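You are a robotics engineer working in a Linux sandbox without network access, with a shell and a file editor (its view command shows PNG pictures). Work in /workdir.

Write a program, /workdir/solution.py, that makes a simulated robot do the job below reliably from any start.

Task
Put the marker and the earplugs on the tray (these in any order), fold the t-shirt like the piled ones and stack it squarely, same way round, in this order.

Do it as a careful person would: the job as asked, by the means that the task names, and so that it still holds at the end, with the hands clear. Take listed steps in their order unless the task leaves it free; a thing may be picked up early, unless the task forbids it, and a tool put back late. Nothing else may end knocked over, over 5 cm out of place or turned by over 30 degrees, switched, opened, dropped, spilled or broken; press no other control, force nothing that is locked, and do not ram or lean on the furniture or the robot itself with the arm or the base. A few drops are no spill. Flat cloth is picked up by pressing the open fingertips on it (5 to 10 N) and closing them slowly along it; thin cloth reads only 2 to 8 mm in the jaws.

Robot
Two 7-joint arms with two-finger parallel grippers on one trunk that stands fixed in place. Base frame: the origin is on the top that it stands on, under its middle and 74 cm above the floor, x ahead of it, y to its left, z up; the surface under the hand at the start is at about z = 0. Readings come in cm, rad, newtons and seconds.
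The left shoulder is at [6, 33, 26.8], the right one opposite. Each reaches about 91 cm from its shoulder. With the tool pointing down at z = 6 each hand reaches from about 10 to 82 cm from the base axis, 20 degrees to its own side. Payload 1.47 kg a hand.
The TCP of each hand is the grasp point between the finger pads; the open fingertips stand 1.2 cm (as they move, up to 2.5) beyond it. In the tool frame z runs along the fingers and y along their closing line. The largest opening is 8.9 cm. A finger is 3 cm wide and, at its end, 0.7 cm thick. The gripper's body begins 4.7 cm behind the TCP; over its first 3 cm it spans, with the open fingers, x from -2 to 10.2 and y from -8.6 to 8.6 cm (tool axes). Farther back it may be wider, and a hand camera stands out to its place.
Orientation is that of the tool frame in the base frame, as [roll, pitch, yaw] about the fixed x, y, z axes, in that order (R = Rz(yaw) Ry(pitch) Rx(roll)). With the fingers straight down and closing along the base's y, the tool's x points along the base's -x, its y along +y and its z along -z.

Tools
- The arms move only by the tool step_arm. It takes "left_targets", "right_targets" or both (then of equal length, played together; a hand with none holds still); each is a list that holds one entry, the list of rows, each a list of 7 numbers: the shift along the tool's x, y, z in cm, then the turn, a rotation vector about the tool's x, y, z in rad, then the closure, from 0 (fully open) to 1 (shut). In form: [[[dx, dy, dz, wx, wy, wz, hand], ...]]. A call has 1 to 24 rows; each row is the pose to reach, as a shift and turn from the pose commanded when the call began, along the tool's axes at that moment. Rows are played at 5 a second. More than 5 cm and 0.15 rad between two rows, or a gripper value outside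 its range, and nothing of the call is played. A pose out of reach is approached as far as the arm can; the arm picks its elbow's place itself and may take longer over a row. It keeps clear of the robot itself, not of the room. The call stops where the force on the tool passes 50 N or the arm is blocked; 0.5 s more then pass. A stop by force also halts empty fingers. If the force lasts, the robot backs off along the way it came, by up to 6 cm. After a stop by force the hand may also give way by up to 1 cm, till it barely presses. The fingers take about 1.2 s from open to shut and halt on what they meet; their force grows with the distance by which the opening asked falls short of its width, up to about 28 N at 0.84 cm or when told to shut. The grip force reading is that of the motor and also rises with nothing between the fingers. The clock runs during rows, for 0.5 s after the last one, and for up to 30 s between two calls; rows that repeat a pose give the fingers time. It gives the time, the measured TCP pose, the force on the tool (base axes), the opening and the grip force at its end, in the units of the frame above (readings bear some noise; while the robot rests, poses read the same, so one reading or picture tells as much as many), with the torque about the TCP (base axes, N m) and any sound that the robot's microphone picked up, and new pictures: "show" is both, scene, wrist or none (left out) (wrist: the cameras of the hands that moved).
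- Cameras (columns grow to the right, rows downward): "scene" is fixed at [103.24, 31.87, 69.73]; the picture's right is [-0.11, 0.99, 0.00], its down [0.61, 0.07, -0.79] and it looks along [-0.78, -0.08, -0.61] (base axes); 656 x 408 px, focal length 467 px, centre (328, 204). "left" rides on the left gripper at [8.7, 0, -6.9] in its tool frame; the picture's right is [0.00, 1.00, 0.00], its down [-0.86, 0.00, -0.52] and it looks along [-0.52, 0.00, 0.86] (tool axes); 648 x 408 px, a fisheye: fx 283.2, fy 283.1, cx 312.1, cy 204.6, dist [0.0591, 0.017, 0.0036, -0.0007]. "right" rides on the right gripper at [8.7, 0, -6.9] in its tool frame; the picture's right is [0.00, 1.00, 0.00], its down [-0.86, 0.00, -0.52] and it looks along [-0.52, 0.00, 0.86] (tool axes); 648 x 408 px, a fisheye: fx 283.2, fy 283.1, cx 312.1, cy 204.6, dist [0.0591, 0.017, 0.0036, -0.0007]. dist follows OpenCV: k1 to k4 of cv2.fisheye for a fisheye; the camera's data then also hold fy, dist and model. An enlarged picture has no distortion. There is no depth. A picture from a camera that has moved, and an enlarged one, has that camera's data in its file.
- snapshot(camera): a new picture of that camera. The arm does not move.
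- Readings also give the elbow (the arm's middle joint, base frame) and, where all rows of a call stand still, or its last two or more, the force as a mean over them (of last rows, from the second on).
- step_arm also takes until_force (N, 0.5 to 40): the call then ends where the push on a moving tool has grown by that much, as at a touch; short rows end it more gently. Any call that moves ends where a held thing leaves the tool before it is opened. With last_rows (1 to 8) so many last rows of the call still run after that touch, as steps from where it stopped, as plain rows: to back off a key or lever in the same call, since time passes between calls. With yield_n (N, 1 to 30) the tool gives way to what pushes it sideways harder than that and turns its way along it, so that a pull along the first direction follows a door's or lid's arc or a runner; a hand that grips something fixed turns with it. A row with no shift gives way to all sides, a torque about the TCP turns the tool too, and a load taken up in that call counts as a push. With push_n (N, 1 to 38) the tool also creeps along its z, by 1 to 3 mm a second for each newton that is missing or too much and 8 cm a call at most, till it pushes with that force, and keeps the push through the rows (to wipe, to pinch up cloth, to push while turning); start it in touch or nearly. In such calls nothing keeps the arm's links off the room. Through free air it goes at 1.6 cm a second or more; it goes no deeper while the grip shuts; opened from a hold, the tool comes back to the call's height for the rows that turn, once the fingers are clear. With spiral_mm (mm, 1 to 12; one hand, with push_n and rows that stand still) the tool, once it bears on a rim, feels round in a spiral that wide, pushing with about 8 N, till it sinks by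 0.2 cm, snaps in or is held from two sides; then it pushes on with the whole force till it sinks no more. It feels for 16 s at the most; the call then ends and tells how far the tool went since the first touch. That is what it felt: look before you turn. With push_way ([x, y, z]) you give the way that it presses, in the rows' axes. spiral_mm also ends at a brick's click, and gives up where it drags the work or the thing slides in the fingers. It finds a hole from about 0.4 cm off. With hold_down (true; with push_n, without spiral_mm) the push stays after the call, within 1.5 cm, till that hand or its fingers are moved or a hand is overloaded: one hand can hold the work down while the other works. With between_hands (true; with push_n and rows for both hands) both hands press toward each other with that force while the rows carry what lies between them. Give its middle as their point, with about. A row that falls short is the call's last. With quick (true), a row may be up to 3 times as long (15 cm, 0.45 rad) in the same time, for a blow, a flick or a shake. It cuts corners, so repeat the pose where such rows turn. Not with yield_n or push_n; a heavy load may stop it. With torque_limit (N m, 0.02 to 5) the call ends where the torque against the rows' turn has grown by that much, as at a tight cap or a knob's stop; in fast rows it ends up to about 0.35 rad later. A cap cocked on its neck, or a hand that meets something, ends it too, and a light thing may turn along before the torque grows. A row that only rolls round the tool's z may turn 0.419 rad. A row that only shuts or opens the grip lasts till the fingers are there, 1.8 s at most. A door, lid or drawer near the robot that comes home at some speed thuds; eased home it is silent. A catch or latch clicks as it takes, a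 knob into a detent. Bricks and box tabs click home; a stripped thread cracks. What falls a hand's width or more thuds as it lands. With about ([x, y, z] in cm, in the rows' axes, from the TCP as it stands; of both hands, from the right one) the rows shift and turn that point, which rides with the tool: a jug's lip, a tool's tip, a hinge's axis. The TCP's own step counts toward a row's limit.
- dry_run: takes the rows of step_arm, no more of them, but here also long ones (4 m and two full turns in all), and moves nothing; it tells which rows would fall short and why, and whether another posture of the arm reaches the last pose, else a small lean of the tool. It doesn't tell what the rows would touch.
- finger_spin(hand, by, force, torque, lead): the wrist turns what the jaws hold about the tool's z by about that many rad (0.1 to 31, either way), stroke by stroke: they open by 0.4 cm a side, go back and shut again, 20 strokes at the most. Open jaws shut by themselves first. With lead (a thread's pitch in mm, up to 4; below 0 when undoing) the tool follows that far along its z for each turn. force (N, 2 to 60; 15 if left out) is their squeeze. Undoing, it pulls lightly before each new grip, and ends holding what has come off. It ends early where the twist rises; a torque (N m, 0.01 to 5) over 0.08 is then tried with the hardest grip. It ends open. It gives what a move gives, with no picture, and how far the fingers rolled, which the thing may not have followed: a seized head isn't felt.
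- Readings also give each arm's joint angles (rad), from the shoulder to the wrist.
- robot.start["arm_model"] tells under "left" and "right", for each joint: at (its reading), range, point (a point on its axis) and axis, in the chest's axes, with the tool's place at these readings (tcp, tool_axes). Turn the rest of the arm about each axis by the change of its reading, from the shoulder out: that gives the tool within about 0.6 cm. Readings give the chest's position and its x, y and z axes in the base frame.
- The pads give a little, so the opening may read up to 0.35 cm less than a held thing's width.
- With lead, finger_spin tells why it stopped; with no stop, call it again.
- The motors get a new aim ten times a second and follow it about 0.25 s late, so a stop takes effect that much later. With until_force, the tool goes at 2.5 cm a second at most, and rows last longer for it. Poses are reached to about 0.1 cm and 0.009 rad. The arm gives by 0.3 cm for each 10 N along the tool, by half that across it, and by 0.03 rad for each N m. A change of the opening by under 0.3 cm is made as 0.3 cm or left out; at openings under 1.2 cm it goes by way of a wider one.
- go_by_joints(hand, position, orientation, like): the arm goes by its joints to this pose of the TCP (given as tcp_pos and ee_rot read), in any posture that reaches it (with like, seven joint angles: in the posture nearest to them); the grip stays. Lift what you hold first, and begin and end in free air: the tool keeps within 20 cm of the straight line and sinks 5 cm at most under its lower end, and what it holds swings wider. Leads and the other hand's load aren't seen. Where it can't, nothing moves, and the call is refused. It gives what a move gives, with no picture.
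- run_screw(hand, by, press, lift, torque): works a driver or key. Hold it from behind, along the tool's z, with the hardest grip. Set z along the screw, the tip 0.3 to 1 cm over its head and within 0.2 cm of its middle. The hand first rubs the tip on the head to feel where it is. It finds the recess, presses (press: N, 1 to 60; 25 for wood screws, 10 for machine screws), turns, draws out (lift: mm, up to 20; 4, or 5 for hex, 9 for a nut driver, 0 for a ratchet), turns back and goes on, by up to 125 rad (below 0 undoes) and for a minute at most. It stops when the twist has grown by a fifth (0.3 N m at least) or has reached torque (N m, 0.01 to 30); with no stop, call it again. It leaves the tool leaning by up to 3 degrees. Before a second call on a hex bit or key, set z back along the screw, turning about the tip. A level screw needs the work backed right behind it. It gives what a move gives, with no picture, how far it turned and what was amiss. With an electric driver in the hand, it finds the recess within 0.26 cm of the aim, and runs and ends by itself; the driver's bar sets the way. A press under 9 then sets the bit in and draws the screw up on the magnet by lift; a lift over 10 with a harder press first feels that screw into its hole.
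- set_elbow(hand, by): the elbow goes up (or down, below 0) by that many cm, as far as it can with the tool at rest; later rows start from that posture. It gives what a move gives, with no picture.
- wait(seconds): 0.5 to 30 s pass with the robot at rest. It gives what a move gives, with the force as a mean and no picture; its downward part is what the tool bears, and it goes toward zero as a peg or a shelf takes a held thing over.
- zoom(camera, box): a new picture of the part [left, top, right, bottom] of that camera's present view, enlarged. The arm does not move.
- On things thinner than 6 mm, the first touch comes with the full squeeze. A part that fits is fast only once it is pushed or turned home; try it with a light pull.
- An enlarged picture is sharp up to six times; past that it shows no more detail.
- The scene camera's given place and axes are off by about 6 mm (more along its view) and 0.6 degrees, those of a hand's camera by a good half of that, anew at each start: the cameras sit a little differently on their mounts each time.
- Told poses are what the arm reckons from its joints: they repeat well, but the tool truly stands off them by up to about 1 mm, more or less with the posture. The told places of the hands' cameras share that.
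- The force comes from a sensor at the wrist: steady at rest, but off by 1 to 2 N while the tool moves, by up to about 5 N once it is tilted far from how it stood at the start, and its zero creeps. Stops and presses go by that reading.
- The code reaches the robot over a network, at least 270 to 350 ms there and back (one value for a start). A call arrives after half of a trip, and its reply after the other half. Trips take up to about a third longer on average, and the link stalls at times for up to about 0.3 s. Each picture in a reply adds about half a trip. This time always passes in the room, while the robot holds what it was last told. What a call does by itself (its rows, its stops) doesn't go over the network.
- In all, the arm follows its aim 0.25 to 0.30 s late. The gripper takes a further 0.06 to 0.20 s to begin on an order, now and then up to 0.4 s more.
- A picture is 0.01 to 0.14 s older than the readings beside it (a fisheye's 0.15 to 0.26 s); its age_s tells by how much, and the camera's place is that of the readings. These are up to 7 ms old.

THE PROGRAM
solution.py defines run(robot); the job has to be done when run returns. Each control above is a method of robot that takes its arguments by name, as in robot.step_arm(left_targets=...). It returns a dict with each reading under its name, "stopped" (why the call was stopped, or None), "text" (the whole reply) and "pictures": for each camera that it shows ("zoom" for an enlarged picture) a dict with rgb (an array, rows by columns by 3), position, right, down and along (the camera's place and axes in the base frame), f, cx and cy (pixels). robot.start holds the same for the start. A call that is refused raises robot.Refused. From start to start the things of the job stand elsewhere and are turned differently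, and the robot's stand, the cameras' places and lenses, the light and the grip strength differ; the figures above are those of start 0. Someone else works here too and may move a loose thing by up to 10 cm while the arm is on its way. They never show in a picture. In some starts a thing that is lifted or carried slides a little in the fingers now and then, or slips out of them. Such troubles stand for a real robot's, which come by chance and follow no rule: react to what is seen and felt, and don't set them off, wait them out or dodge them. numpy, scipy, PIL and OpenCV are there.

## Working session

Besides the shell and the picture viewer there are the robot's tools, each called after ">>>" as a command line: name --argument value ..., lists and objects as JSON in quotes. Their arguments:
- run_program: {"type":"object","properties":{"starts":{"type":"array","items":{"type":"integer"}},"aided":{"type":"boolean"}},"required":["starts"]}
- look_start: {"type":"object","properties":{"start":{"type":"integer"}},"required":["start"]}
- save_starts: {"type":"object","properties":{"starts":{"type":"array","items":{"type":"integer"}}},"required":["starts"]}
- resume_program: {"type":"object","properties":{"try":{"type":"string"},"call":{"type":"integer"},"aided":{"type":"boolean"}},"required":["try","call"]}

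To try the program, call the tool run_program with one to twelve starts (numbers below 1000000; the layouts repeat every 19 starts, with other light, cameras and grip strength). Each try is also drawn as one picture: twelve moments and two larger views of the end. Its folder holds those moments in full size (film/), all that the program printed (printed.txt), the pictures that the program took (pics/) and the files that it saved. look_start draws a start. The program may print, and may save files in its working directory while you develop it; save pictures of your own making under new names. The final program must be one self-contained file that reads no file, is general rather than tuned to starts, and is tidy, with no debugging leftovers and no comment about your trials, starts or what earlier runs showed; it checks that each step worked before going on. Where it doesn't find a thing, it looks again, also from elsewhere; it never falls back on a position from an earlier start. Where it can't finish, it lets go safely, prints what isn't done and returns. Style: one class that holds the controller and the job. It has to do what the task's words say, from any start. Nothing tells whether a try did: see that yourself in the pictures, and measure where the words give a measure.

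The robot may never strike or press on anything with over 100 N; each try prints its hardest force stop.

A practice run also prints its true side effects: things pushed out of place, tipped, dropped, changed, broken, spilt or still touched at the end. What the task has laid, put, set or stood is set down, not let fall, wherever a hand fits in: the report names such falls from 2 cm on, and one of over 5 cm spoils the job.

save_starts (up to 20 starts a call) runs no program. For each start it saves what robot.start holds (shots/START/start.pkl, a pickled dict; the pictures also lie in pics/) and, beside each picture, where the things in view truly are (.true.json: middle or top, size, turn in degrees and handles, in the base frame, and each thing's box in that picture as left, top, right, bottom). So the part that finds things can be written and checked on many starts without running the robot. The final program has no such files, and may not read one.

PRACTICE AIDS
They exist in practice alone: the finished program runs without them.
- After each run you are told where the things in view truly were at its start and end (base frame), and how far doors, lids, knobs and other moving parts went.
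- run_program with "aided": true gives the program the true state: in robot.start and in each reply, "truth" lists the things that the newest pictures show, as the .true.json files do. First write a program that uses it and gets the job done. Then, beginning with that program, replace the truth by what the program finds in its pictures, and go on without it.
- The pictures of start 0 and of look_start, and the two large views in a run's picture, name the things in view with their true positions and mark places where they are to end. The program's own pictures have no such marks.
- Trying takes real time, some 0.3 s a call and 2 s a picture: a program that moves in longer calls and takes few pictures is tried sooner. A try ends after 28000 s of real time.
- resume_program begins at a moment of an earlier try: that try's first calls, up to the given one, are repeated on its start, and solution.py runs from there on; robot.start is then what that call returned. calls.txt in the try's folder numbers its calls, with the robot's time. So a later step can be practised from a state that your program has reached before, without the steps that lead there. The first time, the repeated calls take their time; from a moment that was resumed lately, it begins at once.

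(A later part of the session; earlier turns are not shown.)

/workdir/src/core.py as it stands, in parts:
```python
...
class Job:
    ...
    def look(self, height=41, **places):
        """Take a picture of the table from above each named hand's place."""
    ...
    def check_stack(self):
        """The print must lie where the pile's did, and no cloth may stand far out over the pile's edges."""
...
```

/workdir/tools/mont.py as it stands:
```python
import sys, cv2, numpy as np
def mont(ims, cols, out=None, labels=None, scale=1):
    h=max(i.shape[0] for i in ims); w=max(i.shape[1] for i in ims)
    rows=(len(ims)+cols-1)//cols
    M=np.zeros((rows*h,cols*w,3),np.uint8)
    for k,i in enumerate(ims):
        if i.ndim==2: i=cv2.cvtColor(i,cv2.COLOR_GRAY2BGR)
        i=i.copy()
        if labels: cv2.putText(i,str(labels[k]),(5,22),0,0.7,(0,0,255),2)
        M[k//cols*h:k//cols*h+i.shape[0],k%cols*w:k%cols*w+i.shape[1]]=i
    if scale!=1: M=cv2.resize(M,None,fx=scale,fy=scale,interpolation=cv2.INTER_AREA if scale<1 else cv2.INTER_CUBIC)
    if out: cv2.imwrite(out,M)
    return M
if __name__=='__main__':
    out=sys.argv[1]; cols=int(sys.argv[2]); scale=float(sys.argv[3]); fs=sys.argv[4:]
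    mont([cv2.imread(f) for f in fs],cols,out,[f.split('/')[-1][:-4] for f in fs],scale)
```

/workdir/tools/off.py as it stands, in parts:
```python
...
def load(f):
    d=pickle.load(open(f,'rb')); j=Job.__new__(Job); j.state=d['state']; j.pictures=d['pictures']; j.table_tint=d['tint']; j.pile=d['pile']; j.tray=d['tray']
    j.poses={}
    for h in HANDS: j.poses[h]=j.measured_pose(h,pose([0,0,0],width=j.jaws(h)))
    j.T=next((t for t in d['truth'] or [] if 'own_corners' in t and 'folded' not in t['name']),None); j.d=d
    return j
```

```bash
cd /workdir && cp src/core.py src/core_016.py && ls runs | tail -30 && cat tools/edges.py && cat tools/final.py && cat tools/sum.sh && cat src/kin_test.py && cat tools/off.py
```

```text
013_start3
013_start4
013_start5
013_start6
013_start7
013_start9
014_start0
014_start1
014_start12
014_start15
014_start18
014_start2
014_start3
014_start4
014_start5
014_start6
014_start7
014_start9
016_start19
016_start22
016_start25
016_start26
016_start27
016_start29
016_start30
016_start32
016_start33
016_start35
016_start36
016_start37
"""edges.py run starts: the result's edges in the pile's true frame"""
import sys,glob,pickle; sys.path.insert(0,'/workdir/tools')
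from off import *
pat=sys.argv[3] if len(sys.argv)>3 else 'check_stack.look'
for k in sys.argv[2].split(','):
  fs=sorted(glob.glob(f'/workdir/runs/{sys.argv[1]}_start{k}/*.pkl'))
  P=None
  for f in fs[:2]:
    for t in pickle.load(open(f,'rb'))['truth'] or []:
        if 'folded' in t['name'] and t['centre'][2]>2: P=t
  for f in [f for f in fs if pat in f][:1]:
    j=load(f); c,a=j.pile; c=c-0.7*unit(a); err=''
    if P: err=f"pile err {np.round((c-P['centre'][:2])@axes(a).T,1)} {a-(P['yaw']-90):.1f}"; c,a=np.array(P['centre'][:2]),P['yaw']-90
    m=j.see('right',level(4.8)); s=blobs(ndimage.binary_fill_holes(m['cloth']|m['print']),300)[0]
    al,ac=((MAP[s]-c)@axes(a).T).T
    far=[round(float(ac[abs(al-x)<.5].min()),1) for x in (-12,-6,0,6,12,15)]; near=[round(float(ac[abs(al-x)<.5].max()),1) for x in (-12,0,15)]
    fold=[round(float(al[abs(ac-y)<.5].max()),1) for y in (-11,0,11)]; top=[round(float(al[abs(ac-y)<.5].min()),1) for y in (-11,0,11)]
    L=MAP[blobs(m['print']&s,20,2)[0]]; pm=(middle(L,a)-c)@axes(a).T
    T=j.T; tt=''
    if T: tt=f"C {np.round(sorted(((np.array(T['corners'])[:,:2]-c)@axes(a).T).tolist(),key=lambda p:(p[0]>0,p[1])),1).tolist()} top {T['top_z']} mid {np.round((np.array(T['centre'][:2])-c)@axes(a).T,1)} neck {np.round((np.array(T['neck'][:2])-c)@axes(a).T,1)}"
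    print(k,'far',far,'near',near,'fold',fold,'top',top,'print',pm.round(1),tt,err)
"""final.py run starts: the result over the pile's outline, from the hand and the scene camera"""
import sys,glob,pickle; sys.path.insert(0,'/workdir/tools')
from mont import *; from geo import *
ims=[];L=[]
pat=sys.argv[3] if len(sys.argv)>3 else 'check_stack.look'
for k in sys.argv[2].split(','):
    for f in sorted(glob.glob(f'/workdir/runs/{sys.argv[1]}_start{k}/*{pat}.pkl'))[:1]:
        D=pickle.load(open(f,'rb')); c,a=D['pile']
        for t in D['truth'] or []:
            if 'folded' in t['name'] and t['centre'][2]>2: a=t['yaw']-90; c=np.array(t['centre'][:2])+0.7*np.array([np.cos(np.radians(a)),np.sin(np.radians(a))])
        v=np.array([np.cos(np.radians(a)),np.sin(np.radians(a))]); u=np.array([-v[1],v[0]]); s=9
        V,U=np.meshgrid(np.arange(-24,24,1/s),np.arange(-21,21,1/s),indexing='ij')
        P=np.dstack([c+V[...,None]*v+U[...,None]*u,np.full(V.shape,5.0)])
        uv=project(D['pictures']['right'],P).astype(np.float32)
        im=cv2.remap(np.ascontiguousarray(D['pictures']['right']['rgb'][:,:,::-1]),uv[...,0],uv[...,1],cv2.INTER_CUBIC)
        im=cv2.convertScaleAbs(im,alpha=1.35)
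        cv2.rectangle(im,(int((21-14.3)*s),int((24-19.3)*s)),(int((21+14.3)*s),int((24+17.9)*s)),(0,0,255),1)
        cv2.line(im,(21*s,0),(21*s,40),(0,0,255),1)
        ims.append(im); L.append(k)
mont(ims,int(sys.argv[4]) if len(sys.argv)>4 else min(4,len(ims)),'/workdir/view/a.png',L,1)
r=$1; shift
for k in "$@"; do echo -n "== $k "; awk '/take_any_tip/{f=1} f' runs/${r}_start$k/log.txt | grep -E "^ +(=|!!|ELBOW|TEXT)" | grep -vE "= stretch|find_shirt|= corner|= pinch |!! take_sleeves|!! fold_in|= pinch_tip True|fit_line|take_side|= fold_in" | cut -c1-100 | tr -s ' ' | tr '\n' ';' | sed 's/; = /; /g'; echo; done

class Dry(Job):
    """all motions without cloth"""
    def holds(s, hand): return s.poses[hand][6] == 0
    def stretch(s, force, most):
        a = unit(azimuth(s.poses['left'][:2] - s.poses['right'][:2]))
        s.move({h: changed(s.poses[h], by=(*(SIDE[h] * 3 * a), 0)) for h in HANDS}, SLOW)
        return float(np.linalg.norm(s.poses['left'][:3] - s.poses['right'][:3]))
    def find_pile(s, hand): return None
    def find_shirt(s, hands, least_area=0):
        m = np.linalg.norm(MAP - s.blob[0], axis=-1) < s.blob[1]
        return m | (np.linalg.norm(MAP - s.blob[2], axis=-1) < 3), m & False
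def run(robot):
    k = int(np.argmin(np.abs(np.array([40.65,35.52,34.59,39.58,35.18,38.71,18.65,35.79,32.64,37.16,40.82,34.05]) - robot.start['left_tcp_pos'][0]))); j = make(robot, Dry)
    piles = [(40,-27,97),(36,-28,85),(39,-32,81),(36,-34,76),(38,-33,84),(40,-28,99),(37,-24,106),(42,-28,92),(37,-30,99),(40,-32,92),(42,-29,90),(37,-27,98)]
    trays = [(48,56),(43,60),(48,56),(51,50),(49,47),(46,65),(47,66),(51,63),(43,56),(45,62),(48,51),(43,55)]
    j.pile = (np.array(piles[k][:2], float) + [0.7, 0], piles[k][2] - 90.); j.tray = (np.array(trays[k], float), 30.)
    j.look(left=LOOKOUTS[0], right=(35, -28)); print('lane', j.lane)
    def say(n): print(' --', n, j.robot.n)
    j.blob = ((30, 18), 10, (22, 10) if k % 2 else (37, 27)); say('any'); j.take_any_tip()
    j.blob = ((34, 23), 7, (34, 15)); say('low'); j.take_lowest_tip(); say('slant'); j.lay_slantwise()
    j.pinch_tip('right', np.array([54, j.lane - 21]), 135); say('open'); j.lay_open()
    def fl():
        j.look(left=(43, j.lane + 15), right=(43, j.lane - 15))
        view = pose([65 + 6.5, j.lane + 8, 4], width=4.0); j.move({'left': [changed(view, z=20), view]}); j.move({'left': changed(view, z=20)})
        return {h: np.array([41, j.lane + SIDE[h] * 22.3]) for h in HANDS}
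    j.find_fold_line = fl; say('half'); c = j.fold_in_half(); j.look(43, left=(41, c + 38), right=(35, c + 4))
    j.jaws = lambda h: 0.7
    say('side'); st = j.take_side(np.array([40, c]), 0., 35.6); say('pile'); j.lay_on_pile(st); j.look(48, left=(41, 30), right=j.pile[0]); say('off'); j.look(left=(41, j.lane + 16), right=(38, j.lane - 16)); j.take_off_pile(); j.take_any_tip()
"""offline: a Job fed with saved pictures"""
import sys,glob,pickle,re,importlib.util; sys.path.insert(0,'/workdir/tools')
import numpy as np, cv2
src=open('/workdir/src/core.py').read(); exec(src)
def load(f):
    d=pickle.load(open(f,'rb')); j=Job.__new__(Job); j.state=d['state']; j.pictures=d['pictures']; j.table_tint=d['tint']; j.pile=d['pile']; j.tray=d['tray']
    j.poses={}
    for h in HANDS: j.poses[h]=j.measured_pose(h,pose([0,0,0],width=j.jaws(h)))
    j.T=next((t for t in d['truth'] or [] if 'own_corners' in t and 'folded' not in t['name']),None); j.d=d
    return j
```

```bash
cd /workdir && python3 tools/final.py 016 19,22,25,26,27,29,30,32,33,36,37 && python3 tools/edges.py 016 19,22,25,26,27,29,30,32,33,36,37 | cut -c1-330; bash tools/sum.sh 016 26 35 25
```

```text
19 far [-13.0, -13.3, -13.5, -13.6, -13.1, -13.4] near [14.2, 13.9, 14.0] fold [20.0, 19.9, 19.4] top [-16.1, -15.0, -14.1] print [2.  0.4] C [[-15.8, -11.4], [-14.2, 13.3], [19.1, -11.9], [18.9, 12.7]] top 7.8 mid [ 2.5 -0.1] neck [-15.9  -1.1] pile err [0.2 0.4] -0.3
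22 far [-3.8, -14.8, -15.1, -15.1, -14.7, -14.0] near [14.3, 14.1, 13.9] fold [18.4, 17.8, 18.3] top [-9.8, -12.6, -15.1] print [1.2 0.4] C [[-14.9, -13.7], [-14.3, 13.6], [18.3, -12.7], [18.5, 12.9]] top 7.5 mid [ 1.9 -0.6] neck [-16.2  -0.2] pile err [-0.5  0.2] 0.3
25 far [-13.2, -13.6, -14.0, -14.3, -14.3, -14.2] near [13.4, 13.4, 13.3] fold [19.4, 19.2, 19.1] top [-15.3, -14.6, -12.4] print [3.  0.7] C [[-13.4, -12.9], [-14.1, 13.1], [18.0, -13.2], [18.9, 12.1]] top 8.6 mid [ 2.8 -0.6] neck [-15.2  -1.5] pile err [0.1 0.1] -0.5
26 far [-15.0, -14.8, -15.2, -15.2, -15.2, -14.9] near [12.8, 12.6, 12.5] fold [18.5, 18.3, 18.1] top [-15.5, -14.9, -14.5] print [ 2.1 -0.1] C [[-13.8, -14.1], [-14.5, 12.0], [17.9, -13.7], [18.4, 11.9]] top 8.3 mid [ 2.5 -1. ] neck [-15.4  -1.1] pile err [-0.3 -0.4] -0.5
27 far [-13.5, -14.4, -14.8, -15.2, -15.0, -15.0] near [12.3, 13.3, 13.1] fold [18.9, 18.9, 19.3] top [-16.1, -13.5, -11.8] print [1.9 0.4] C [[-15.3, -12.6], [-14.2, 13.7], [17.7, -14.3], [19.1, 11.8]] top 7.9 mid [ 2.5 -1. ] neck [-16.   -0.6] pile err [-0.1  0.2] -1.3
29 far [-13.4, -13.8, -14.0, -14.0, -13.6, -14.0] near [13.2, 13.0, 13.2] fold [21.3, 20.3, 19.7] top [-14.9, -14.7, -14.3] print [2.7 0.4] C [[-14.5, -11.6], [-14.5, 13.0], [20.1, -11.5], [18.9, 12.7]] top 7.4 mid [ 3.2 -0.4] neck [-15.6  -1.3] pile err [ 0.3 -0.2] -0.9
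30 far [-13.0, -13.0, -13.1, -12.9, -13.4, -13.5] near [13.8, 14.2, 14.2] fold [19.9, 19.2, 18.5] top [-15.1, -14.6, -13.0] print [2.6 0.8] C [[-13.9, -12.5], [-14.0, 13.1], [19.6, -11.2], [18.7, 12.8]] top 7.7 mid [2.9 0.1] neck [-15.   -0.1] pile err [-0.2  0.2] -0.6
32 far [-13.4, -14.1, -14.4, -14.4, -13.9, -13.6] near [9.1, 13.8, 13.5] fold [17.8, 17.9, 18.6] top [-16.5, -14.3, -11.1] print [1.3 0.6] C [[-15.2, -13.0], [-14.2, 13.9], [17.8, -13.6], [18.1, 12.8]] top 7.4 mid [ 2.1 -0.9] neck [-16.1  -0.3] pile err [-0.7  0.4] -0.9
33 far [-12.6, -13.0, -13.3, -13.4, -13.0, -13.2] near [14.4, 14.4, 13.7] fold [18.7, 18.3, 19.1] top [-11.9, -14.0, -15.0] print [1.6 0.8] C [[-15.8, -11.5], [-14.3, 13.9], [17.7, -11.6], [19.0, 12.0]] top 7.9 mid [1.7 0.2] neck [-16.6   0.7] pile err [-0.1  0.3] -0.8
36 far [-14.4, -14.6, -14.8, -14.8, -14.7, -14.5] near [14.4, 13.9, 13.8] fold [20.0, 19.3, 19.0] top [-14.4, -14.7, -13.8] print [2.8 0.8] C [[-13.1, -14.5], [-14.6, 13.8], [19.0, -12.3], [18.5, 12.4]] top 8.3 mid [ 2.7 -0.5] neck [-15.2  -0.4] pile err [0.  0.2] -0.6
37 far [-14.4, -14.6, -14.5, -14.3, -14.0, -13.7] near [13.1, 13.1, 13.0] fold [19.0, 18.5, 18.5] top [-13.1, -15.4, -15.0] print [ 1.6 -0.4] C [[-14.3, -14.0], [-14.3, 12.7], [18.4, -13.0], [18.9, 12.4]] top 7.1 mid [ 2.6 -0.4] neck [-15.4   0. ] pile err [-0.6 -0.3] 0.1
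== 26  = find_pile ([42.52, -28.18], 1.55); spread 71.95; match_sleeve (0.57, [54.33, -5.47], 126.17, 1); spread 67.30; find_hem [0.07, 13.45]; find_fold_line {left:[45.02, 33.43], right:[41.81, -9.58]}; find_half_fold ([39.78, 0.93], -0.87, 34.55); stack good; find_earplugs ([49.08, 63.09], -75.96); find_tray ([51.27, 62.71], -77.62); put_on_tray -1; find_marker ([53.57, 64.37], -78.69); find_tray ([51.29, 62.72], -77.62); put_on_tray 1;
== 35  = find_pile ([36.98, -29.12], 5.07); spread 74.36; match_sleeve (1.07, [55.69, -7.58], 128.99, 1); find_pile ([36.88, -29.11], 5.19); spread 75.45; match_sleeve (1.44, [56.25, -8.31], 128.43, 1); find_pile ([36.93, -29.15], 5.02); spread 74.67; match_sleeve (1.11, [55.86, -8.32], 132.15, 1); find_pile ([36.98, -29.16], 5.02); spread 73.38; match_sleeve (1.37, [53.73, -8.27], 129.64, 1); find_pile ([37.0, -29.16], 4.99); spread 77.34; match_sleeve (1.53, [27.69, -10.93], 42.18, -1); find_pile ([36.94, -29.19], 5.08); spread 77.16; match_sleeve (1.56, [27.3, -11.04], 36.23, -1); find_pile ([36.96, -29.14], 4.97); spread 77.06; match_sleeve (1.53, [26.66, -11.0], 36.64, -1); find_pile ([36.95, -29.14], 5.02); spread 76.52; match_sleeve (1.52, [27.72, -10.84], 41.42, -1); find_pile ([36.95, -29.14], 4.97); find_pile ([36.96, -29.13], 4.92); find_pile ([36.95, -29.18], 4.97); spread 60.49; match_sleeve (1.41, [26.45, -7.62], 32.84, -1); find_pile ([36.97, -29.15], 4.92); find_pile ([36.93, -29.14], 4.92); find_pile ([36.96, -29.16], 5.02); spread 69.92; match_sleeve (0.79, [49.46, 6.78], 144.21, 1); spread 60.12; !! find_fold_line the shirt does not lie straight; !! fold_and_stack no attempt at the t-shirt worked;
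== 25  = find_pile ([37.91, -23.6], 15.45); spread 72.36; match_sleeve (0.55, [54.42, 2.36], 126.43, 1); spread 67.98; find_hem [0.04, 14.24]; find_fold_line {left:[44.5, 40.94], right:[42.91, -1.55]}; find_half_fold ([39.83, 3.71], -1.69, 34.80); stack good; find_pile ([37.96, -23.55], 15.41); find_pile ([37.95, -23.56], 15.41); find_pile ([37.96, -23.58], 15.38); find_pile ([37.97, -23.58], 15.50); !! carry the shirt was lost or held back on the way; !! take_lowest_tip the shirt was lost or held back on the way; find_pile ([37.89, -23.67], 14.42); !! take_lowest_tip the t-shirt was not found; !! fold_and_stack no attempt at the t-shirt worked;
```

View /workdir/view/a.png

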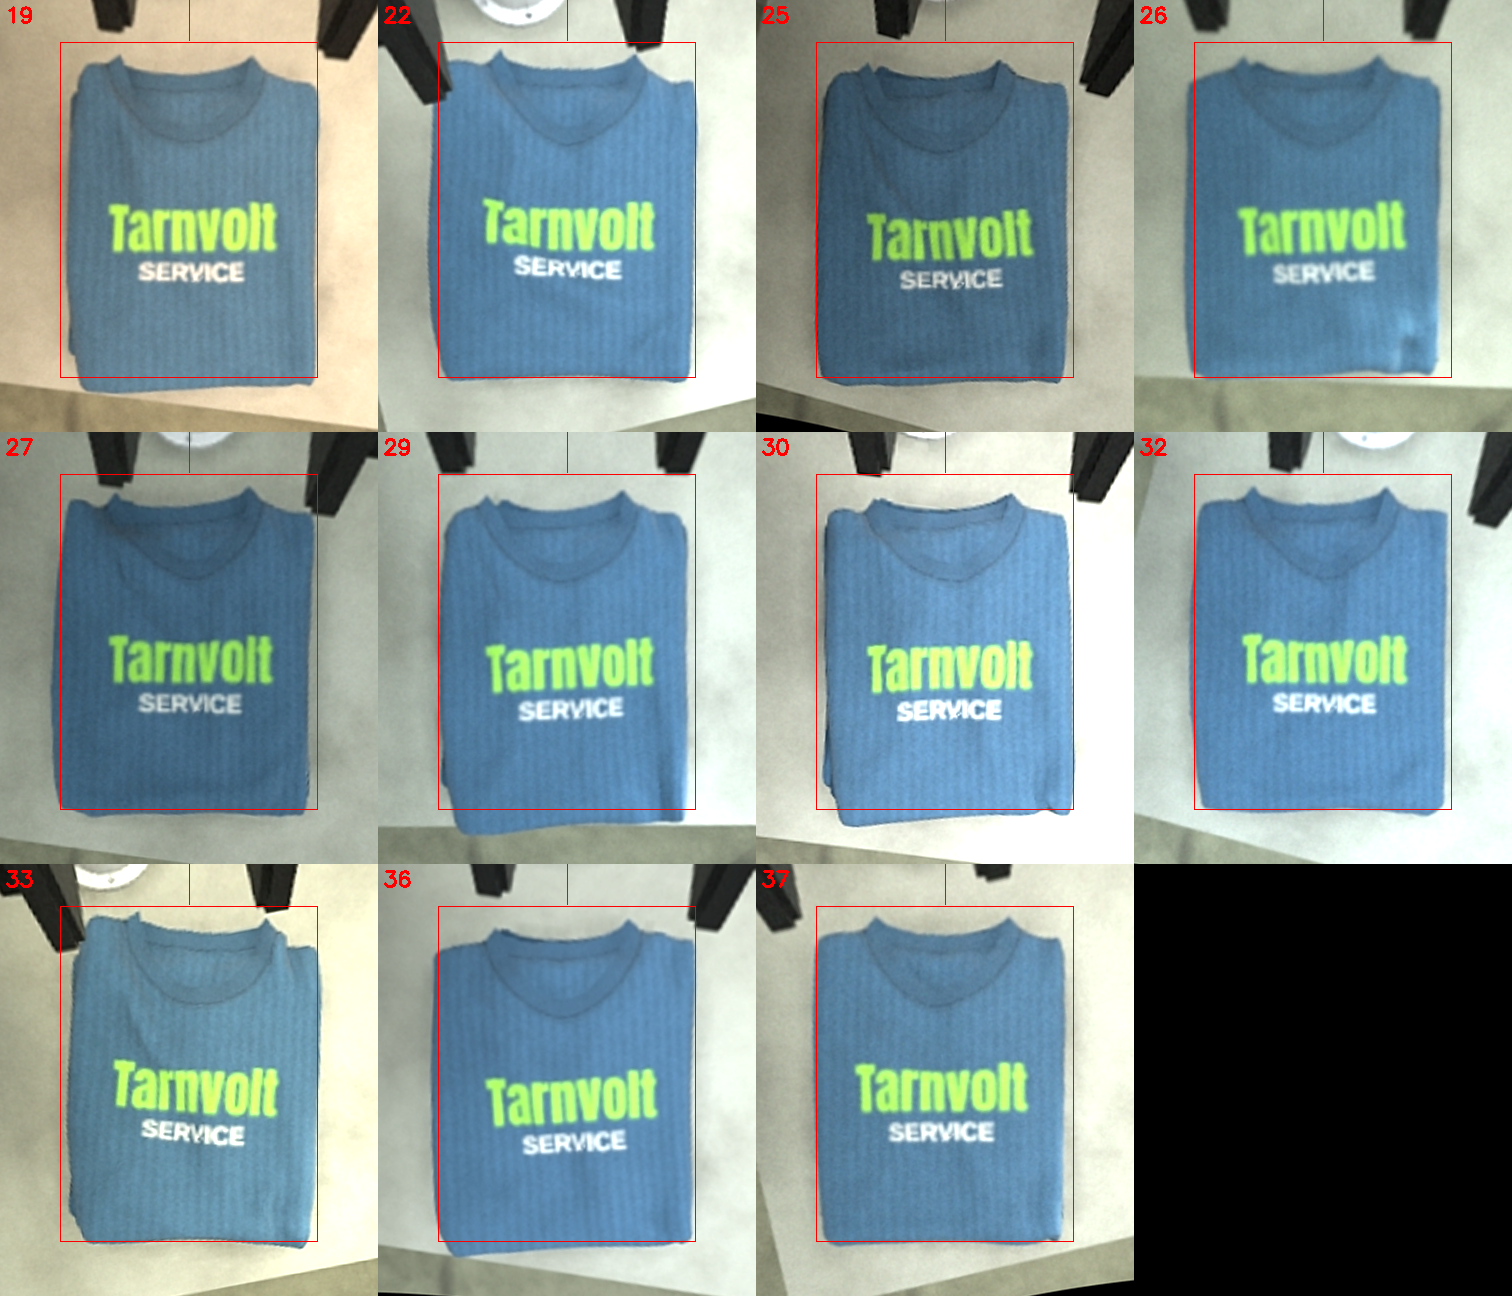

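```bash
cd /workdir && python3 - <<'EOF'
import pickle,glob
f=sorted(glob.glob('runs/016_start26/*check_stack.look.pkl'))[0]
for t in pickle.load(open(f,'rb'))['truth']: print(t)
f=sorted(glob.glob('runs/016_start26/*.pkl'))[0]
for t in pickle.load(open(f,'rb'))['truth']: print(t)
EOF
ls runs/016_start26 | head -80; cat runs/016_start26/printed.txt; grep -E "^#" runs/016_start26/log.txt | cut -c1-150
```

```text
{'name': 'marker', 'centre': [53.4, 63.7, 1.2], 'size': [12.4, 2.0, 1.7], 'yaw': -77.0, 'tilt': 34, 'foot_top_z': [-0.1, 2.4]}
{'name': 'tray', 'centre': [51.0, 63.1, 1.4], 'size': [17.0, 11.0, 2.8], 'yaw': 102.0, 'tilt': 0, 'foot_top_z': [0.0, 2.8]}
{'name': 'earplugs', 'centre': [48.8, 62.5, 1.4], 'size': [4.5, 3.2, 2.0], 'yaw': -77.0, 'tilt': 0, 'foot_top_z': [0.4, 2.4]}
{'name': 'blue t-shirt', 'centre': [44.6, -28.7, 5.1], 'corners': [[60.5, -40.9, 6.4], [60.1, -15.3, 6.0], [27.2, -16.3, 5.6], [28.8, -42.4, 4.5]], 'top_z': 8.3, 'own_corners': [[29.4, -33.6, 4.3], [31.1, -28.5, 4.9], [37.8, -33.7, 5.3], [43.8, -25.1, 4.2]], 'lies_open': 0.28, 'neck': [26.7, -29.4, 4.1]}
{'name': 'folded work shirt', 'centre': [42.1, -27.8, 2.9], 'size': [28.6, 37.2, 2.0], 'yaw': 92.0, 'tilt': 0, 'foot_top_z': [2.0, 3.9]}
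{'name': 'marker', 'centre': [50.3, 0.9, 0.8], 'size': [12.4, 2.0, 1.7], 'yaw': 176.0, 'tilt': 34, 'foot_top_z': [-0.5, 2.0]}
{'name': 'tray', 'centre': [51.4, 63.2, 1.4], 'size': [17.0, 11.0, 2.8], 'yaw': 102.0, 'tilt': 0, 'foot_top_z': [0.0, 2.8]}
{'name': 'earplugs', 'centre': [57.6, 21.5, 1.0], 'size': [4.5, 3.2, 2.0], 'yaw': 142.0, 'tilt': 0, 'foot_top_z': [0.0, 2.0]}
{'name': 'blue t-shirt', 'centre': [30.1, 15.5, 4.1], 'corners': [[40.2, 9.1, 0.8], [37.7, 28.4, 0.9], [19.8, 22.6, 0.9], [23.6, 7.0, 5.8]], 'top_z': 13.1, 'own_corners': [[39.6, 16.8, 0.9], [29.3, 13.3, 0.1], [38.7, 26.2, 0.8], [37.7, 9.0, 0.1]], 'lies_open': 0.12, 'neck': [19.5, 19.0, 0.4]}
{'name': 'folded work shirt', 'centre': [42.1, -27.8, 2.9], 'size': [28.6, 37.2, 2.0], 'yaw': 92.0, 'tilt': 0, 'foot_top_z': [2.0, 3.9]}
{'name': 'folded work shirt', 'centre': [40.4, -28.4, 0.9], 'size': [28.6, 37.2, 2.0], 'yaw': 89.0, 'tilt': 0, 'foot_top_z': [-0.4, 2.2]}
001_survey.look.pkl
002_put_on_tray.look.pkl
003_put_on_tray.pick.pkl
007_put_on_tray.set_on_tray.pkl
012_put_on_tray.look.pkl
013_put_on_tray.look.pkl
014_put_on_tray.pick.pkl
018_put_on_tray.set_on_tray.pkl
023_put_on_tray.look.pkl
024_take_any_tip.look.pkl
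025_take_any_tip.look.pkl
033_take_lowest_tip.carry.pkl
034_take_lowest_tip.carry.pkl
035_take_lowest_tip.carry.pkl
036_take_lowest_tip.look.pkl
037_take_lowest_tip.look.pkl
042_spread.carry.pkl
044_lay_slantwise.carry.pkl
045_lay_slantwise.carry.pkl
047_lay_slantwise.look.pkl
052_spread.carry.pkl
054_lay_open.carry.pkl
055_lay_open.carry.pkl
058_find_fold_line.look.pkl
059_find_fold_line.find_hem.pkl
067_fold_in_half.carry.pkl
069_fold_in_half.carry.pkl
070_fold_in_half.carry.pkl
071_fold_in_half.carry.pkl
074_find_half_fold.look.pkl
081_lay_on_pile.carry.pkl
082_lay_on_pile.carry.pkl
083_lay_on_pile.carry.pkl
084_lay_on_pile.carry.pkl
088_check_stack.look.pkl
089_put_on_tray.look.pkl
090_put_on_tray.look.pkl
calls.txt
film
film.png
log.txt
pics
printed.txt
solution.py
#1 t=2.8/6 survey.look  |L 41.0 30.1 41.0 w4.04 F -0.1 0.3 -0.1 |R 39.5 -27.2 41.0 w4.0 F 0.2 0.1 0.0 
#2 t=4.7/10 put_on_tray.look  |L 41.0 30.0 41.0 w4.04 F -0.3 0.2 0.0 |R 39.5 -27.2 41.0 w4.0 F -0.1 0.1 -0.2 
#3 t=6.8/14 put_on_tray.pick  |L 58.0 21.5 16.0 w6.01 F 0.1 0.2 0.1 |R 39.5 -27.3 41.0 w4.0 F 0.1 0.1 0.2 
#4 t=8.4/15 put_on_tray.pick  |L 57.7 21.5 6.0 w6.01 F 0.3 0.1 -0.3 |R 39.5 -27.2 41.0 w4.0 F 0.3 -0.1 -0.2 
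#5 t=10.5/17 put_on_tray.pick  |L 57.7 21.6 2.9 w6.01 F -0.2 0.4 0.1 |R 39.5 -27.2 41.0 w4.0 F -0.1 -0.1 0.2 
#6 t=12.2/19 put_on_tray.pick  |L 57.7 21.6 2.9 w3.2 F -0.1 0.1 0.3 |R 39.5 -27.2 41.0 w4.0 F 0.2 -0.3 -0.1 
#7 t=17.2/27 put_on_tray.set_on_tray  |L 49.9 62.5 7.2 w3.2 F -0.1 0.1 -0.5 |R 39.5 -27.2 41.0 w4.0 F 0.1 0.0 -0.1 
#8 t=18.6/29 put_on_tray.set_on_tray  |L 49.5 62.8 5.0 w3.2 F -0.3 0.6 0.0 |R 39.5 -27.2 41.0 w4.0 F 0.1 0.0 0.0 
#9 t=20.5/31 put_on_tray.set_on_tray  |L 49.6 62.8 3.3 w3.2 F -0.2 0.0 0.8 |R 39.5 -27.2 41.0 w4.0 F -0.1 -0.1 -0.1 stopped in row 3 (left hand): the 
#10 t=22.0/33 set_on_tray.open_and_rise  |L 49.6 62.8 3.3 w4.39 F 0.0 0.1 -0.2 |R 39.5 -27.2 41.0 w4.0 F 0.1 0.1 -0.1 
#11 t=23.4/34 set_on_tray.open_and_rise  |L 49.5 62.8 18.0 w4.39 F -0.2 0.3 0.3 |R 39.5 -27.2 41.0 w4.0 F 0.1 -0.1 0.1 
#12 t=25.7/37 put_on_tray.look  |L 41.0 29.9 40.9 w4.08 F 0.3 0.0 -0.2 |R 39.4 -27.3 41.0 w4.0 F 0.1 -0.1 0.2 
#13 t=27.4/40 put_on_tray.look  |L 41.0 29.9 40.9 w4.08 F 0.2 0.0 0.0 |R 39.4 -27.2 41.0 w4.0 F 0.2 0.0 0.2 
#14 t=29.7/43 put_on_tray.pick  |L 50.5 1.1 15.9 w4.52 F 0.1 0.3 -0.1 |R 39.5 -27.2 41.0 w4.0 F 0.5 0.1 0.0 
#15 t=31.1/44 put_on_tray.pick  |L 50.4 1.0 6.0 w4.52 F 0.2 0.4 0.5 |R 39.5 -27.2 41.0 w4.0 F 0.1 0.1 -0.3 
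#16 t=33.3/46 put_on_tray.pick  |L 50.3 1.2 2.6 w4.52 F 0.0 0.2 0.1 |R 39.5 -27.2 41.0 w4.0 F 0.2 0.1 -0.2 
#17 t=35.1/48 put_on_tray.pick  |L 50.3 1.2 2.7 w1.68 F 0.1 0.3 0.2 |R 39.5 -27.2 41.0 w4.0 F 0.3 0.0 -0.3 
#18 t=39.4/55 put_on_tray.set_on_tray  |L 53.6 63.3 7.3 w1.68 F 0.0 -0.2 -0.7 |R 39.5 -27.2 41.0 w4.0 F 0.1 0.0 -0.2 
#19 t=40.8/57 put_on_tray.set_on_tray  |L 53.2 63.7 5.0 w1.68 F -0.2 0.0 -0.3 |R 39.5 -27.2 41.0 w4.0 F 0.0 -0.2 -0.2 
#20 t=42.8/60 put_on_tray.set_on_tray  |L 53.2 63.6 3.1 w1.68 F 0.3 0.3 0.6 |R 39.5 -27.2 41.0 w4.0 F 0.3 0.0 0.0 stopped in row 3 (left hand): the fo
#21 t=44.2/61 set_on_tray.open_and_rise  |L 53.2 63.6 3.1 w2.92 F 0.0 -0.2 0.3 |R 39.5 -27.2 41.0 w4.0 F 0.2 0.0 -0.3 
#22 t=45.7/63 set_on_tray.open_and_rise  |L 53.2 63.6 17.9 w2.92 F 0.0 0.3 -0.6 |R 39.5 -27.2 41.0 w4.0 F 0.2 -0.1 0.0 
#23 t=47.9/66 put_on_tray.look  |L 41.2 30.0 41.0 w2.92 F -0.2 0.1 -0.2 |R 39.4 -27.2 41.0 w4.0 F -0.1 -0.1 -0.2 
#24 t=50.1/71 take_any_tip.look  |L 41.2 30.5 41.0 w2.92 F -0.2 0.0 0.0 |R 37.9 -1.5 41.0 w4.0 F 0.3 0.0 -0.1 
#25 t=52.1/75 take_any_tip.look  |L 40.0 29.8 41.0 w2.92 F -0.3 0.2 -0.4 |R 21.4 3.2 40.8 w4.0 F 0.0 -0.3 0.1 
#26 t=54.4/77 look.go_upright go_by_joints |L 40.0 29.8 41.0 w2.92 F 0.0 0.0 0.0 |R 21.6 3.2 41.0 w4.0 F -0.1 -0.3 -0.2 
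#27 t=55.4/79 look.go_upright  |L 40.0 29.8 41.0 w2.92 F -0.1 0.1 0.1 |R 21.5 3.2 41.0 w4.0 F 0.2 -0.2 -0.2 
#28 t=57.3/81 take_sleeves.take_any_tip  |L 40.0 29.8 41.0 w2.92 F 0.0 0.1 -0.2 |R 47.9 -30.1 32.0 w4.0 F 0.3 0.1 -0.4 
#29 t=59.2/82 pinch.go_upright go_by_joints |L 37.9 24.7 18.9 w2.92 F -0.3 0.0 0.2 |R 47.9 -30.0 32.0 w4.0 F 0.3 0.1 -0.2 
#30 t=60.9/83 pinch.go_upright  |L 38.1 24.6 19.1 w3.93 F 0.0 -0.1 0.2 |R 47.9 -30.0 32.0 w4.0 F 0.3 0.1 -0.2 
#31 t=62.2/88 pinch_tip.pinch  |L 38.1 24.7 3.8 w3.93 F 0.1 0.2 -0.2 |R 47.9 -30.1 32.0 w4.0 F 0.3 -0.2 0.0 
#32 t=70.9/228 pinch_tip.pinch  |L 38.2 24.7 2.8 w0.36 F -1.3 1.0 8.6 |R 47.9 -30.0 32.0 w4.0 F 0.2 0.0 -0.1 
#33 t=74.7/324 take_lowest_tip.carry  |L 42.8 -3.5 82.6 w0.36 F -0.3 -0.7 -2.1 |R 47.9 -30.0 32.0 w4.0 F 0.3 0.0 0.0 
#34 t=78.3/375 take_lowest_tip.carry  |L 42.9 -4.7 87.9 w0.36 F -0.1 -1.0 -2.5 |R 47.9 -30.0 32.0 w4.0 F 0.3 0.1 0.0 
#35 t=82.1/451 take_lowest_tip.carry  |L 32.8 42.3 61.7 w0.33 F 0.1 0.2 -1.1 |R 47.9 -30.0 32.0 w4.0 F 0.5 0.0 -0.1 
#36 t=84.0/483 take_lowest_tip.look  |L 32.8 42.2 61.8 w0.33 F 0.0 0.1 -1.1 |R 42.4 -28.2 48.0 w4.0 F 0.1 -0.2 -0.3 
#37 t=86.2/523 take_lowest_tip.look  |L 32.9 42.2 61.7 w0.33 F -0.2 -0.3 -0.9 |R 38.9 8.0 35.9 w4.0 F -0.2 -0.3 -0.6 
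#38 t=89.8/578 pinch.go_upright go_by_joints |L 32.8 42.2 61.7 w0.33 F 0.1 0.0 -1.0 |R 34.3 15.9 15.0 w4.0 F 0.3 -0.1 0.1 
#39 t=90.8/595 pinch.go_upright  |L 32.8 42.2 61.7 w0.33 F 0.1 -0.1 -0.9 |R 34.3 15.8 15.0 w4.0 F 0.2 -0.1 0.0 
#40 t=92.3/617 pinch_tip.pinch  |L 32.8 42.2 61.7 w0.33 F -0.1 -0.1 -1.0 |R 34.2 15.9 3.7 w4.0 F 0.4 -0.4 -0.4 
#41 t=96.5/698 pinch_tip.pinch  |L 32.8 42.2 61.7 w0.33 F 0.0 0.0 -1.0 |R 34.3 16.0 2.7 w0.56 F -0.9 -1.3 8.1 
#42 t=100.6/804 spread.carry  |L 52.1 39.2 59.9 w0.33 F 0.0 -0.4 -0.6 |R 52.0 -22.2 59.6 w0.44 F 0.0 0.4 -1.0 
#43 t=104.1/881 spread.stretch  |L 52.0 44.5 60.0 w0.36 F 0.0 -1.6 -0.8 |R 52.1 -27.4 59.6 w0.44 F -0.2 1.1 -0.9 stopped in row 7 (right hand): the fo
#44 t=107.4/960 lay_slantwise.carry  |L 33.9 43.5 28.1 w0.33 F 0.3 -0.7 -0.4 |R 34.1 -25.7 28.0 w0.44 F 0.4 0.7 -0.7 
#45 t=109.2/1006 lay_slantwise.carry  |L 33.9 43.5 28.1 w0.33 F 0.0 -0.3 -0.4 |R 28.1 -15.7 15.9 w0.44 F 0.1 0.0 -0.6 
#46 t=111.0/1041 take_sleeves.lay_slantwise  |L 33.9 43.5 28.1 w0.33 F 0.1 -0.4 -0.3 |R 28.1 -15.7 16.1 w4.04 F 0.4 -0.2 -0.2 
#47 t=113.0/1078 lay_slantwise.look  |L 33.9 43.5 28.0 w0.33 F 0.1 -0.5 -0.3 |R 41.1 5.3 40.9 w4.04 F 0.3 0.2 -0.4 
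#48 t=115.9/1122 pinch.go_upright go_by_joints |L 33.9 43.5 28.0 w0.33 F -0.1 -0.2 -0.3 |R 54.3 -5.4 15.0 w4.04 F 0.3 -0.2 -0.2 
#49 t=116.9/1138 pinch.go_upright  |L 33.9 43.5 28.0 w0.33 F -0.1 -0.1 -0.1 |R 54.3 -5.4 14.9 w4.04 F 0.2 -0.1 -0.2 
#50 t=119.0/1170 pinch_tip.pinch  |L 33.9 43.5 28.0 w0.33 F -0.1 -0.3 -0.6 |R 54.3 -5.5 3.8 w4.04 F 0.1 -0.3 -0.3 
#51 t=123.6/1260 pinch_tip.pinch  |L 33.9 43.5 28.0 w0.33 F 0.1 -0.2 -0.1 |R 54.5 -5.4 2.8 w0.4 F -1.3 -0.5 8.3 
#52 t=127.8/1367 spread.carry  |L 52.0 44.5 65.9 w0.33 F -0.1 -0.8 -0.9 |R 52.2 -15.7 65.4 w0.36 F 0.3 0.5 -1.5 
#53 t=130.7/1422 spread.stretch  |L 52.0 48.0 66.0 w0.36 F -0.2 -1.8 -0.9 |R 52.2 -19.3 65.4 w0.36 F 0.1 1.5 -1.4 stopped in row 5 (right hand): the f
#54 t=134.4/1505 lay_open.carry  |L 33.1 47.3 13.8 w0.36 F 0.1 -1.3 -0.1 |R 33.1 -18.4 14.0 w0.36 F 0.6 1.0 -0.6 
#55 t=137.1/1561 lay_open.carry  |L 30.1 41.4 11.9 w0.33 F 0.4 0.4 -0.1 |R 30.2 -13.5 8.9 w0.36 F 0.5 -0.2 -0.3 
#56 t=139.5/1604 lay_open.let_go  |L 30.2 41.4 12.0 w4.04 F 0.1 0.1 0.2 |R 30.1 -13.5 9.1 w3.96 F 0.2 -0.2 -0.3 
#57 t=141.7/1609 lay_open.let_go  |L 38.5 43.5 23.5 w4.04 F 0.0 0.2 0.2 |R 32.9 -12.1 20.8 w3.96 F 0.2 -0.1 -0.3 
#58 t=143.7/1615 find_fold_line.look  |L 43.1 29.5 40.9 w4.04 F -0.2 0.0 0.2 |R 43.1 -0.6 41.0 w3.96 F 0.1 0.1 -0.5 
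#59 t=146.6/1620 find_fold_line.find_hem  |L 70.0 18.5 4.1 w4.04 F 0.0 -0.3 0.0 |R 43.1 -0.6 41.0 w3.96 F 0.1 0.1 -0.5 
#60 t=148.8/1623 find_fold_line.find_hem  |L 69.9 18.5 19.9 w4.04 F -0.2 -0.1 0.1 |R 43.1 -0.6 41.0 w3.96 F 0.1 0.1 -0.3 
#61 t=152.8/1628 pinch.go_upright go_by_joints |L 45.0 33.4 15.1 w4.04 F -0.1 -0.1 0.1 |R 43.1 -0.6 41.0 w3.96 F 0.1 0.1 -0.3 
#62 t=154.4/1630 pinch.go_upright  |L 45.1 33.4 15.0 w5.04 F -0.3 -0.1 0.0 |R 43.1 -0.6 41.0 w3.96 F 0.2 0.1 -0.3 
#63 t=157.4/1634 pinch.go_upright go_by_joints |L 45.1 33.4 15.0 w5.04 F -0.1 0.0 -0.2 |R 41.8 -9.6 14.9 w3.96 F 0.2 0.1 -0.3 
#64 t=159.1/1636 pinch.go_upright  |L 45.1 33.4 15.0 w5.04 F -0.2 0.1 0.1 |R 41.8 -9.6 15.1 w4.97 F 0.2 -0.1 -0.5 
#65 t=160.3/1640 fold_in_half.pinch  |L 45.1 33.5 3.8 w5.04 F 0.2 -0.2 0.3 |R 41.8 -9.5 3.9 w4.97 F 0.1 0.5 -0.5 
#66 t=169.2/1826 fold_in_half.pinch  |L 45.3 33.5 2.7 w0.36 F 0.4 -0.2 7.9 |R 42.0 -9.4 2.7 w0.44 F 0.3 0.6 8.4 
#67 t=172.2/1897 fold_in_half.carry  |L 40.0 23.0 51.6 w0.36 F -0.1 -0.3 -0.1 |R 40.2 -19.2 51.5 w0.44 F 0.0 0.3 -0.8 
#68 t=174.3/1924 fold_in_half.stretch  |L 40.0 24.9 51.5 w0.36 F 0.2 -1.5 -0.6 |R 40.1 -21.1 51.4 w0.44 F 0.5 1.9 -1.0 stopped in row 4 (right hand): 
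#69 t=176.8/1956 fold_in_half.carry  |L 23.0 24.7 40.0 w0.36 F 0.2 -2.6 -0.1 |R 23.0 -20.5 40.1 w0.44 F 0.2 2.4 -1.2 
#70 t=180.6/2030 fold_in_half.carry  |L 51.4 24.8 10.0 w0.36 F 0.1 -0.8 0.1 |R 51.4 -20.7 10.1 w0.44 F 0.2 0.6 -0.3 
#71 t=182.6/2073 fold_in_half.carry  |L 56.4 24.7 3.8 w0.36 F 0.1 -0.7 0.3 |R 56.4 -20.7 7.2 w0.44 F -0.4 1.0 0.5 
#72 t=185.0/2115 fold_in_half.let_go  |L 56.4 24.7 4.0 w3.96 F 0.1 0.0 0.0 |R 56.4 -20.7 7.2 w3.93 F 0.2 0.0 -0.1 
#73 t=187.3/2132 fold_in_half.let_go  |L 58.6 24.7 15.3 w3.96 F 0.0 -0.1 0.1 |R 58.5 -20.7 18.8 w3.93 F 0.0 0.3 -0.2 
#74 t=190.2/2140 find_half_fold.look  |L 41.1 40.1 43.1 w3.96 F -0.3 0.0 0.2 |R 36.1 6.0 43.1 w3.93 F 0.2 0.1 -0.4 
#75 t=192.7/2142 pinch.go_upright go_by_joints |L 28.2 14.3 10.0 w3.96 F 0.0 0.2 0.2 |R 36.0 6.0 43.1 w3.96 F 0.0 0.3 -0.5 
#76 t=194.3/2145 pinch.go_upright  |L 28.2 14.2 10.0 w5.49 F 0.1 0.1 0.1 |R 36.1 6.0 43.1 w3.96 F 0.2 0.1 -0.4 
#77 t=196.5/2148 pinch.go_upright go_by_joints |L 28.1 14.2 10.0 w5.49 F -0.1 0.0 0.2 |R 54.6 13.8 10.0 w3.93 F 0.1 0.1 -0.1 
#78 t=198.1/2150 pinch.go_upright  |L 28.1 14.2 10.0 w5.49 F -0.1 -0.2 0.2 |R 54.8 13.8 10.1 w5.53 F -0.1 0.0 -0.5 
#79 t=199.1/2157 take_side.pinch  |L 28.2 14.2 3.8 w5.49 F -0.2 0.4 0.3 |R 55.0 14.0 4.3 w5.56 F -0.1 0.3 1.7 
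#80 t=209.8/2437 take_side.pinch  |L 28.4 14.0 3.0 w0.85 F 0.0 -0.4 7.0 |R 55.0 14.1 3.0 w0.68 F -1.0 0.2 8.1 
#81 t=212.2/2510 lay_on_pile.carry  |L 29.6 -6.0 48.7 w0.75 F 1.6 -0.1 -1.0 |R 56.1 -5.9 48.5 w0.64 F -1.6 -0.4 -1.4 
#82 t=216.5/2584 lay_on_pile.carry  |L 29.6 -14.1 59.4 w0.72 F 0.5 0.0 -1.5 |R 55.6 -15.1 59.4 w0.64 F -0.7 0.0 -1.1 
#83 t=220.3/2662 lay_on_pile.carry  |L 30.9 -40.2 33.0 w0.72 F 0.1 -0.7 -1.3 |R 57.3 -46.6 33.9 w0.64 F -0.2 0.2 -0.7 
#84 t=224.0/2762 lay_on_pile.carry  |L 29.9 -16.0 7.8 w0.48 F -0.1 -1.3 0.9 |R 57.1 -16.0 7.9 w0.64 F -0.1 -1.6 1.6 
#85 t=226.7/2816 lay_on_pile.let_go  |L 29.9 -16.0 7.7 w4.0 F -0.1 0.0 -0.2 |R 57.0 -16.0 7.9 w3.96 F 0.2 0.2 -0.2 
#86 t=229.0/2840 lay_on_pile.let_go  |L 28.8 -13.7 19.0 w4.0 F -0.1 0.1 0.1 |R 57.1 -16.0 19.8 w3.96 F 0.4 0.0 -0.2 
#87 t=231.6/2844 fold_and_stack.check_stack  |L 41.1 29.9 40.9 w4.0 F 0.1 0.3 -0.1 |R 57.1 -15.9 19.7 w3.96 F 0.1 0.1 -0.1 
#88 t=233.7/2849 check_stack.look  |L 41.1 29.9 40.9 w4.0 F -0.1 0.2 -0.1 |R 42.5 -28.1 47.9 w3.96 F 0.2 0.0 -0.2 
#89 t=236.1/2854 put_on_tray.look  |L 41.0 30.0 40.9 w4.0 F -0.3 0.0 -0.1 |R 42.5 -28.1 47.9 w3.96 F 0.1 0.2 -0.4 
#90 t=237.8/2857 put_on_tray.look  |L 41.0 30.0 40.9 w4.0 F -0.1 0.1 0.3 |R 42.5 -28.1 47.9 w3.96 F 0.2 0.0 -0.4 
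```

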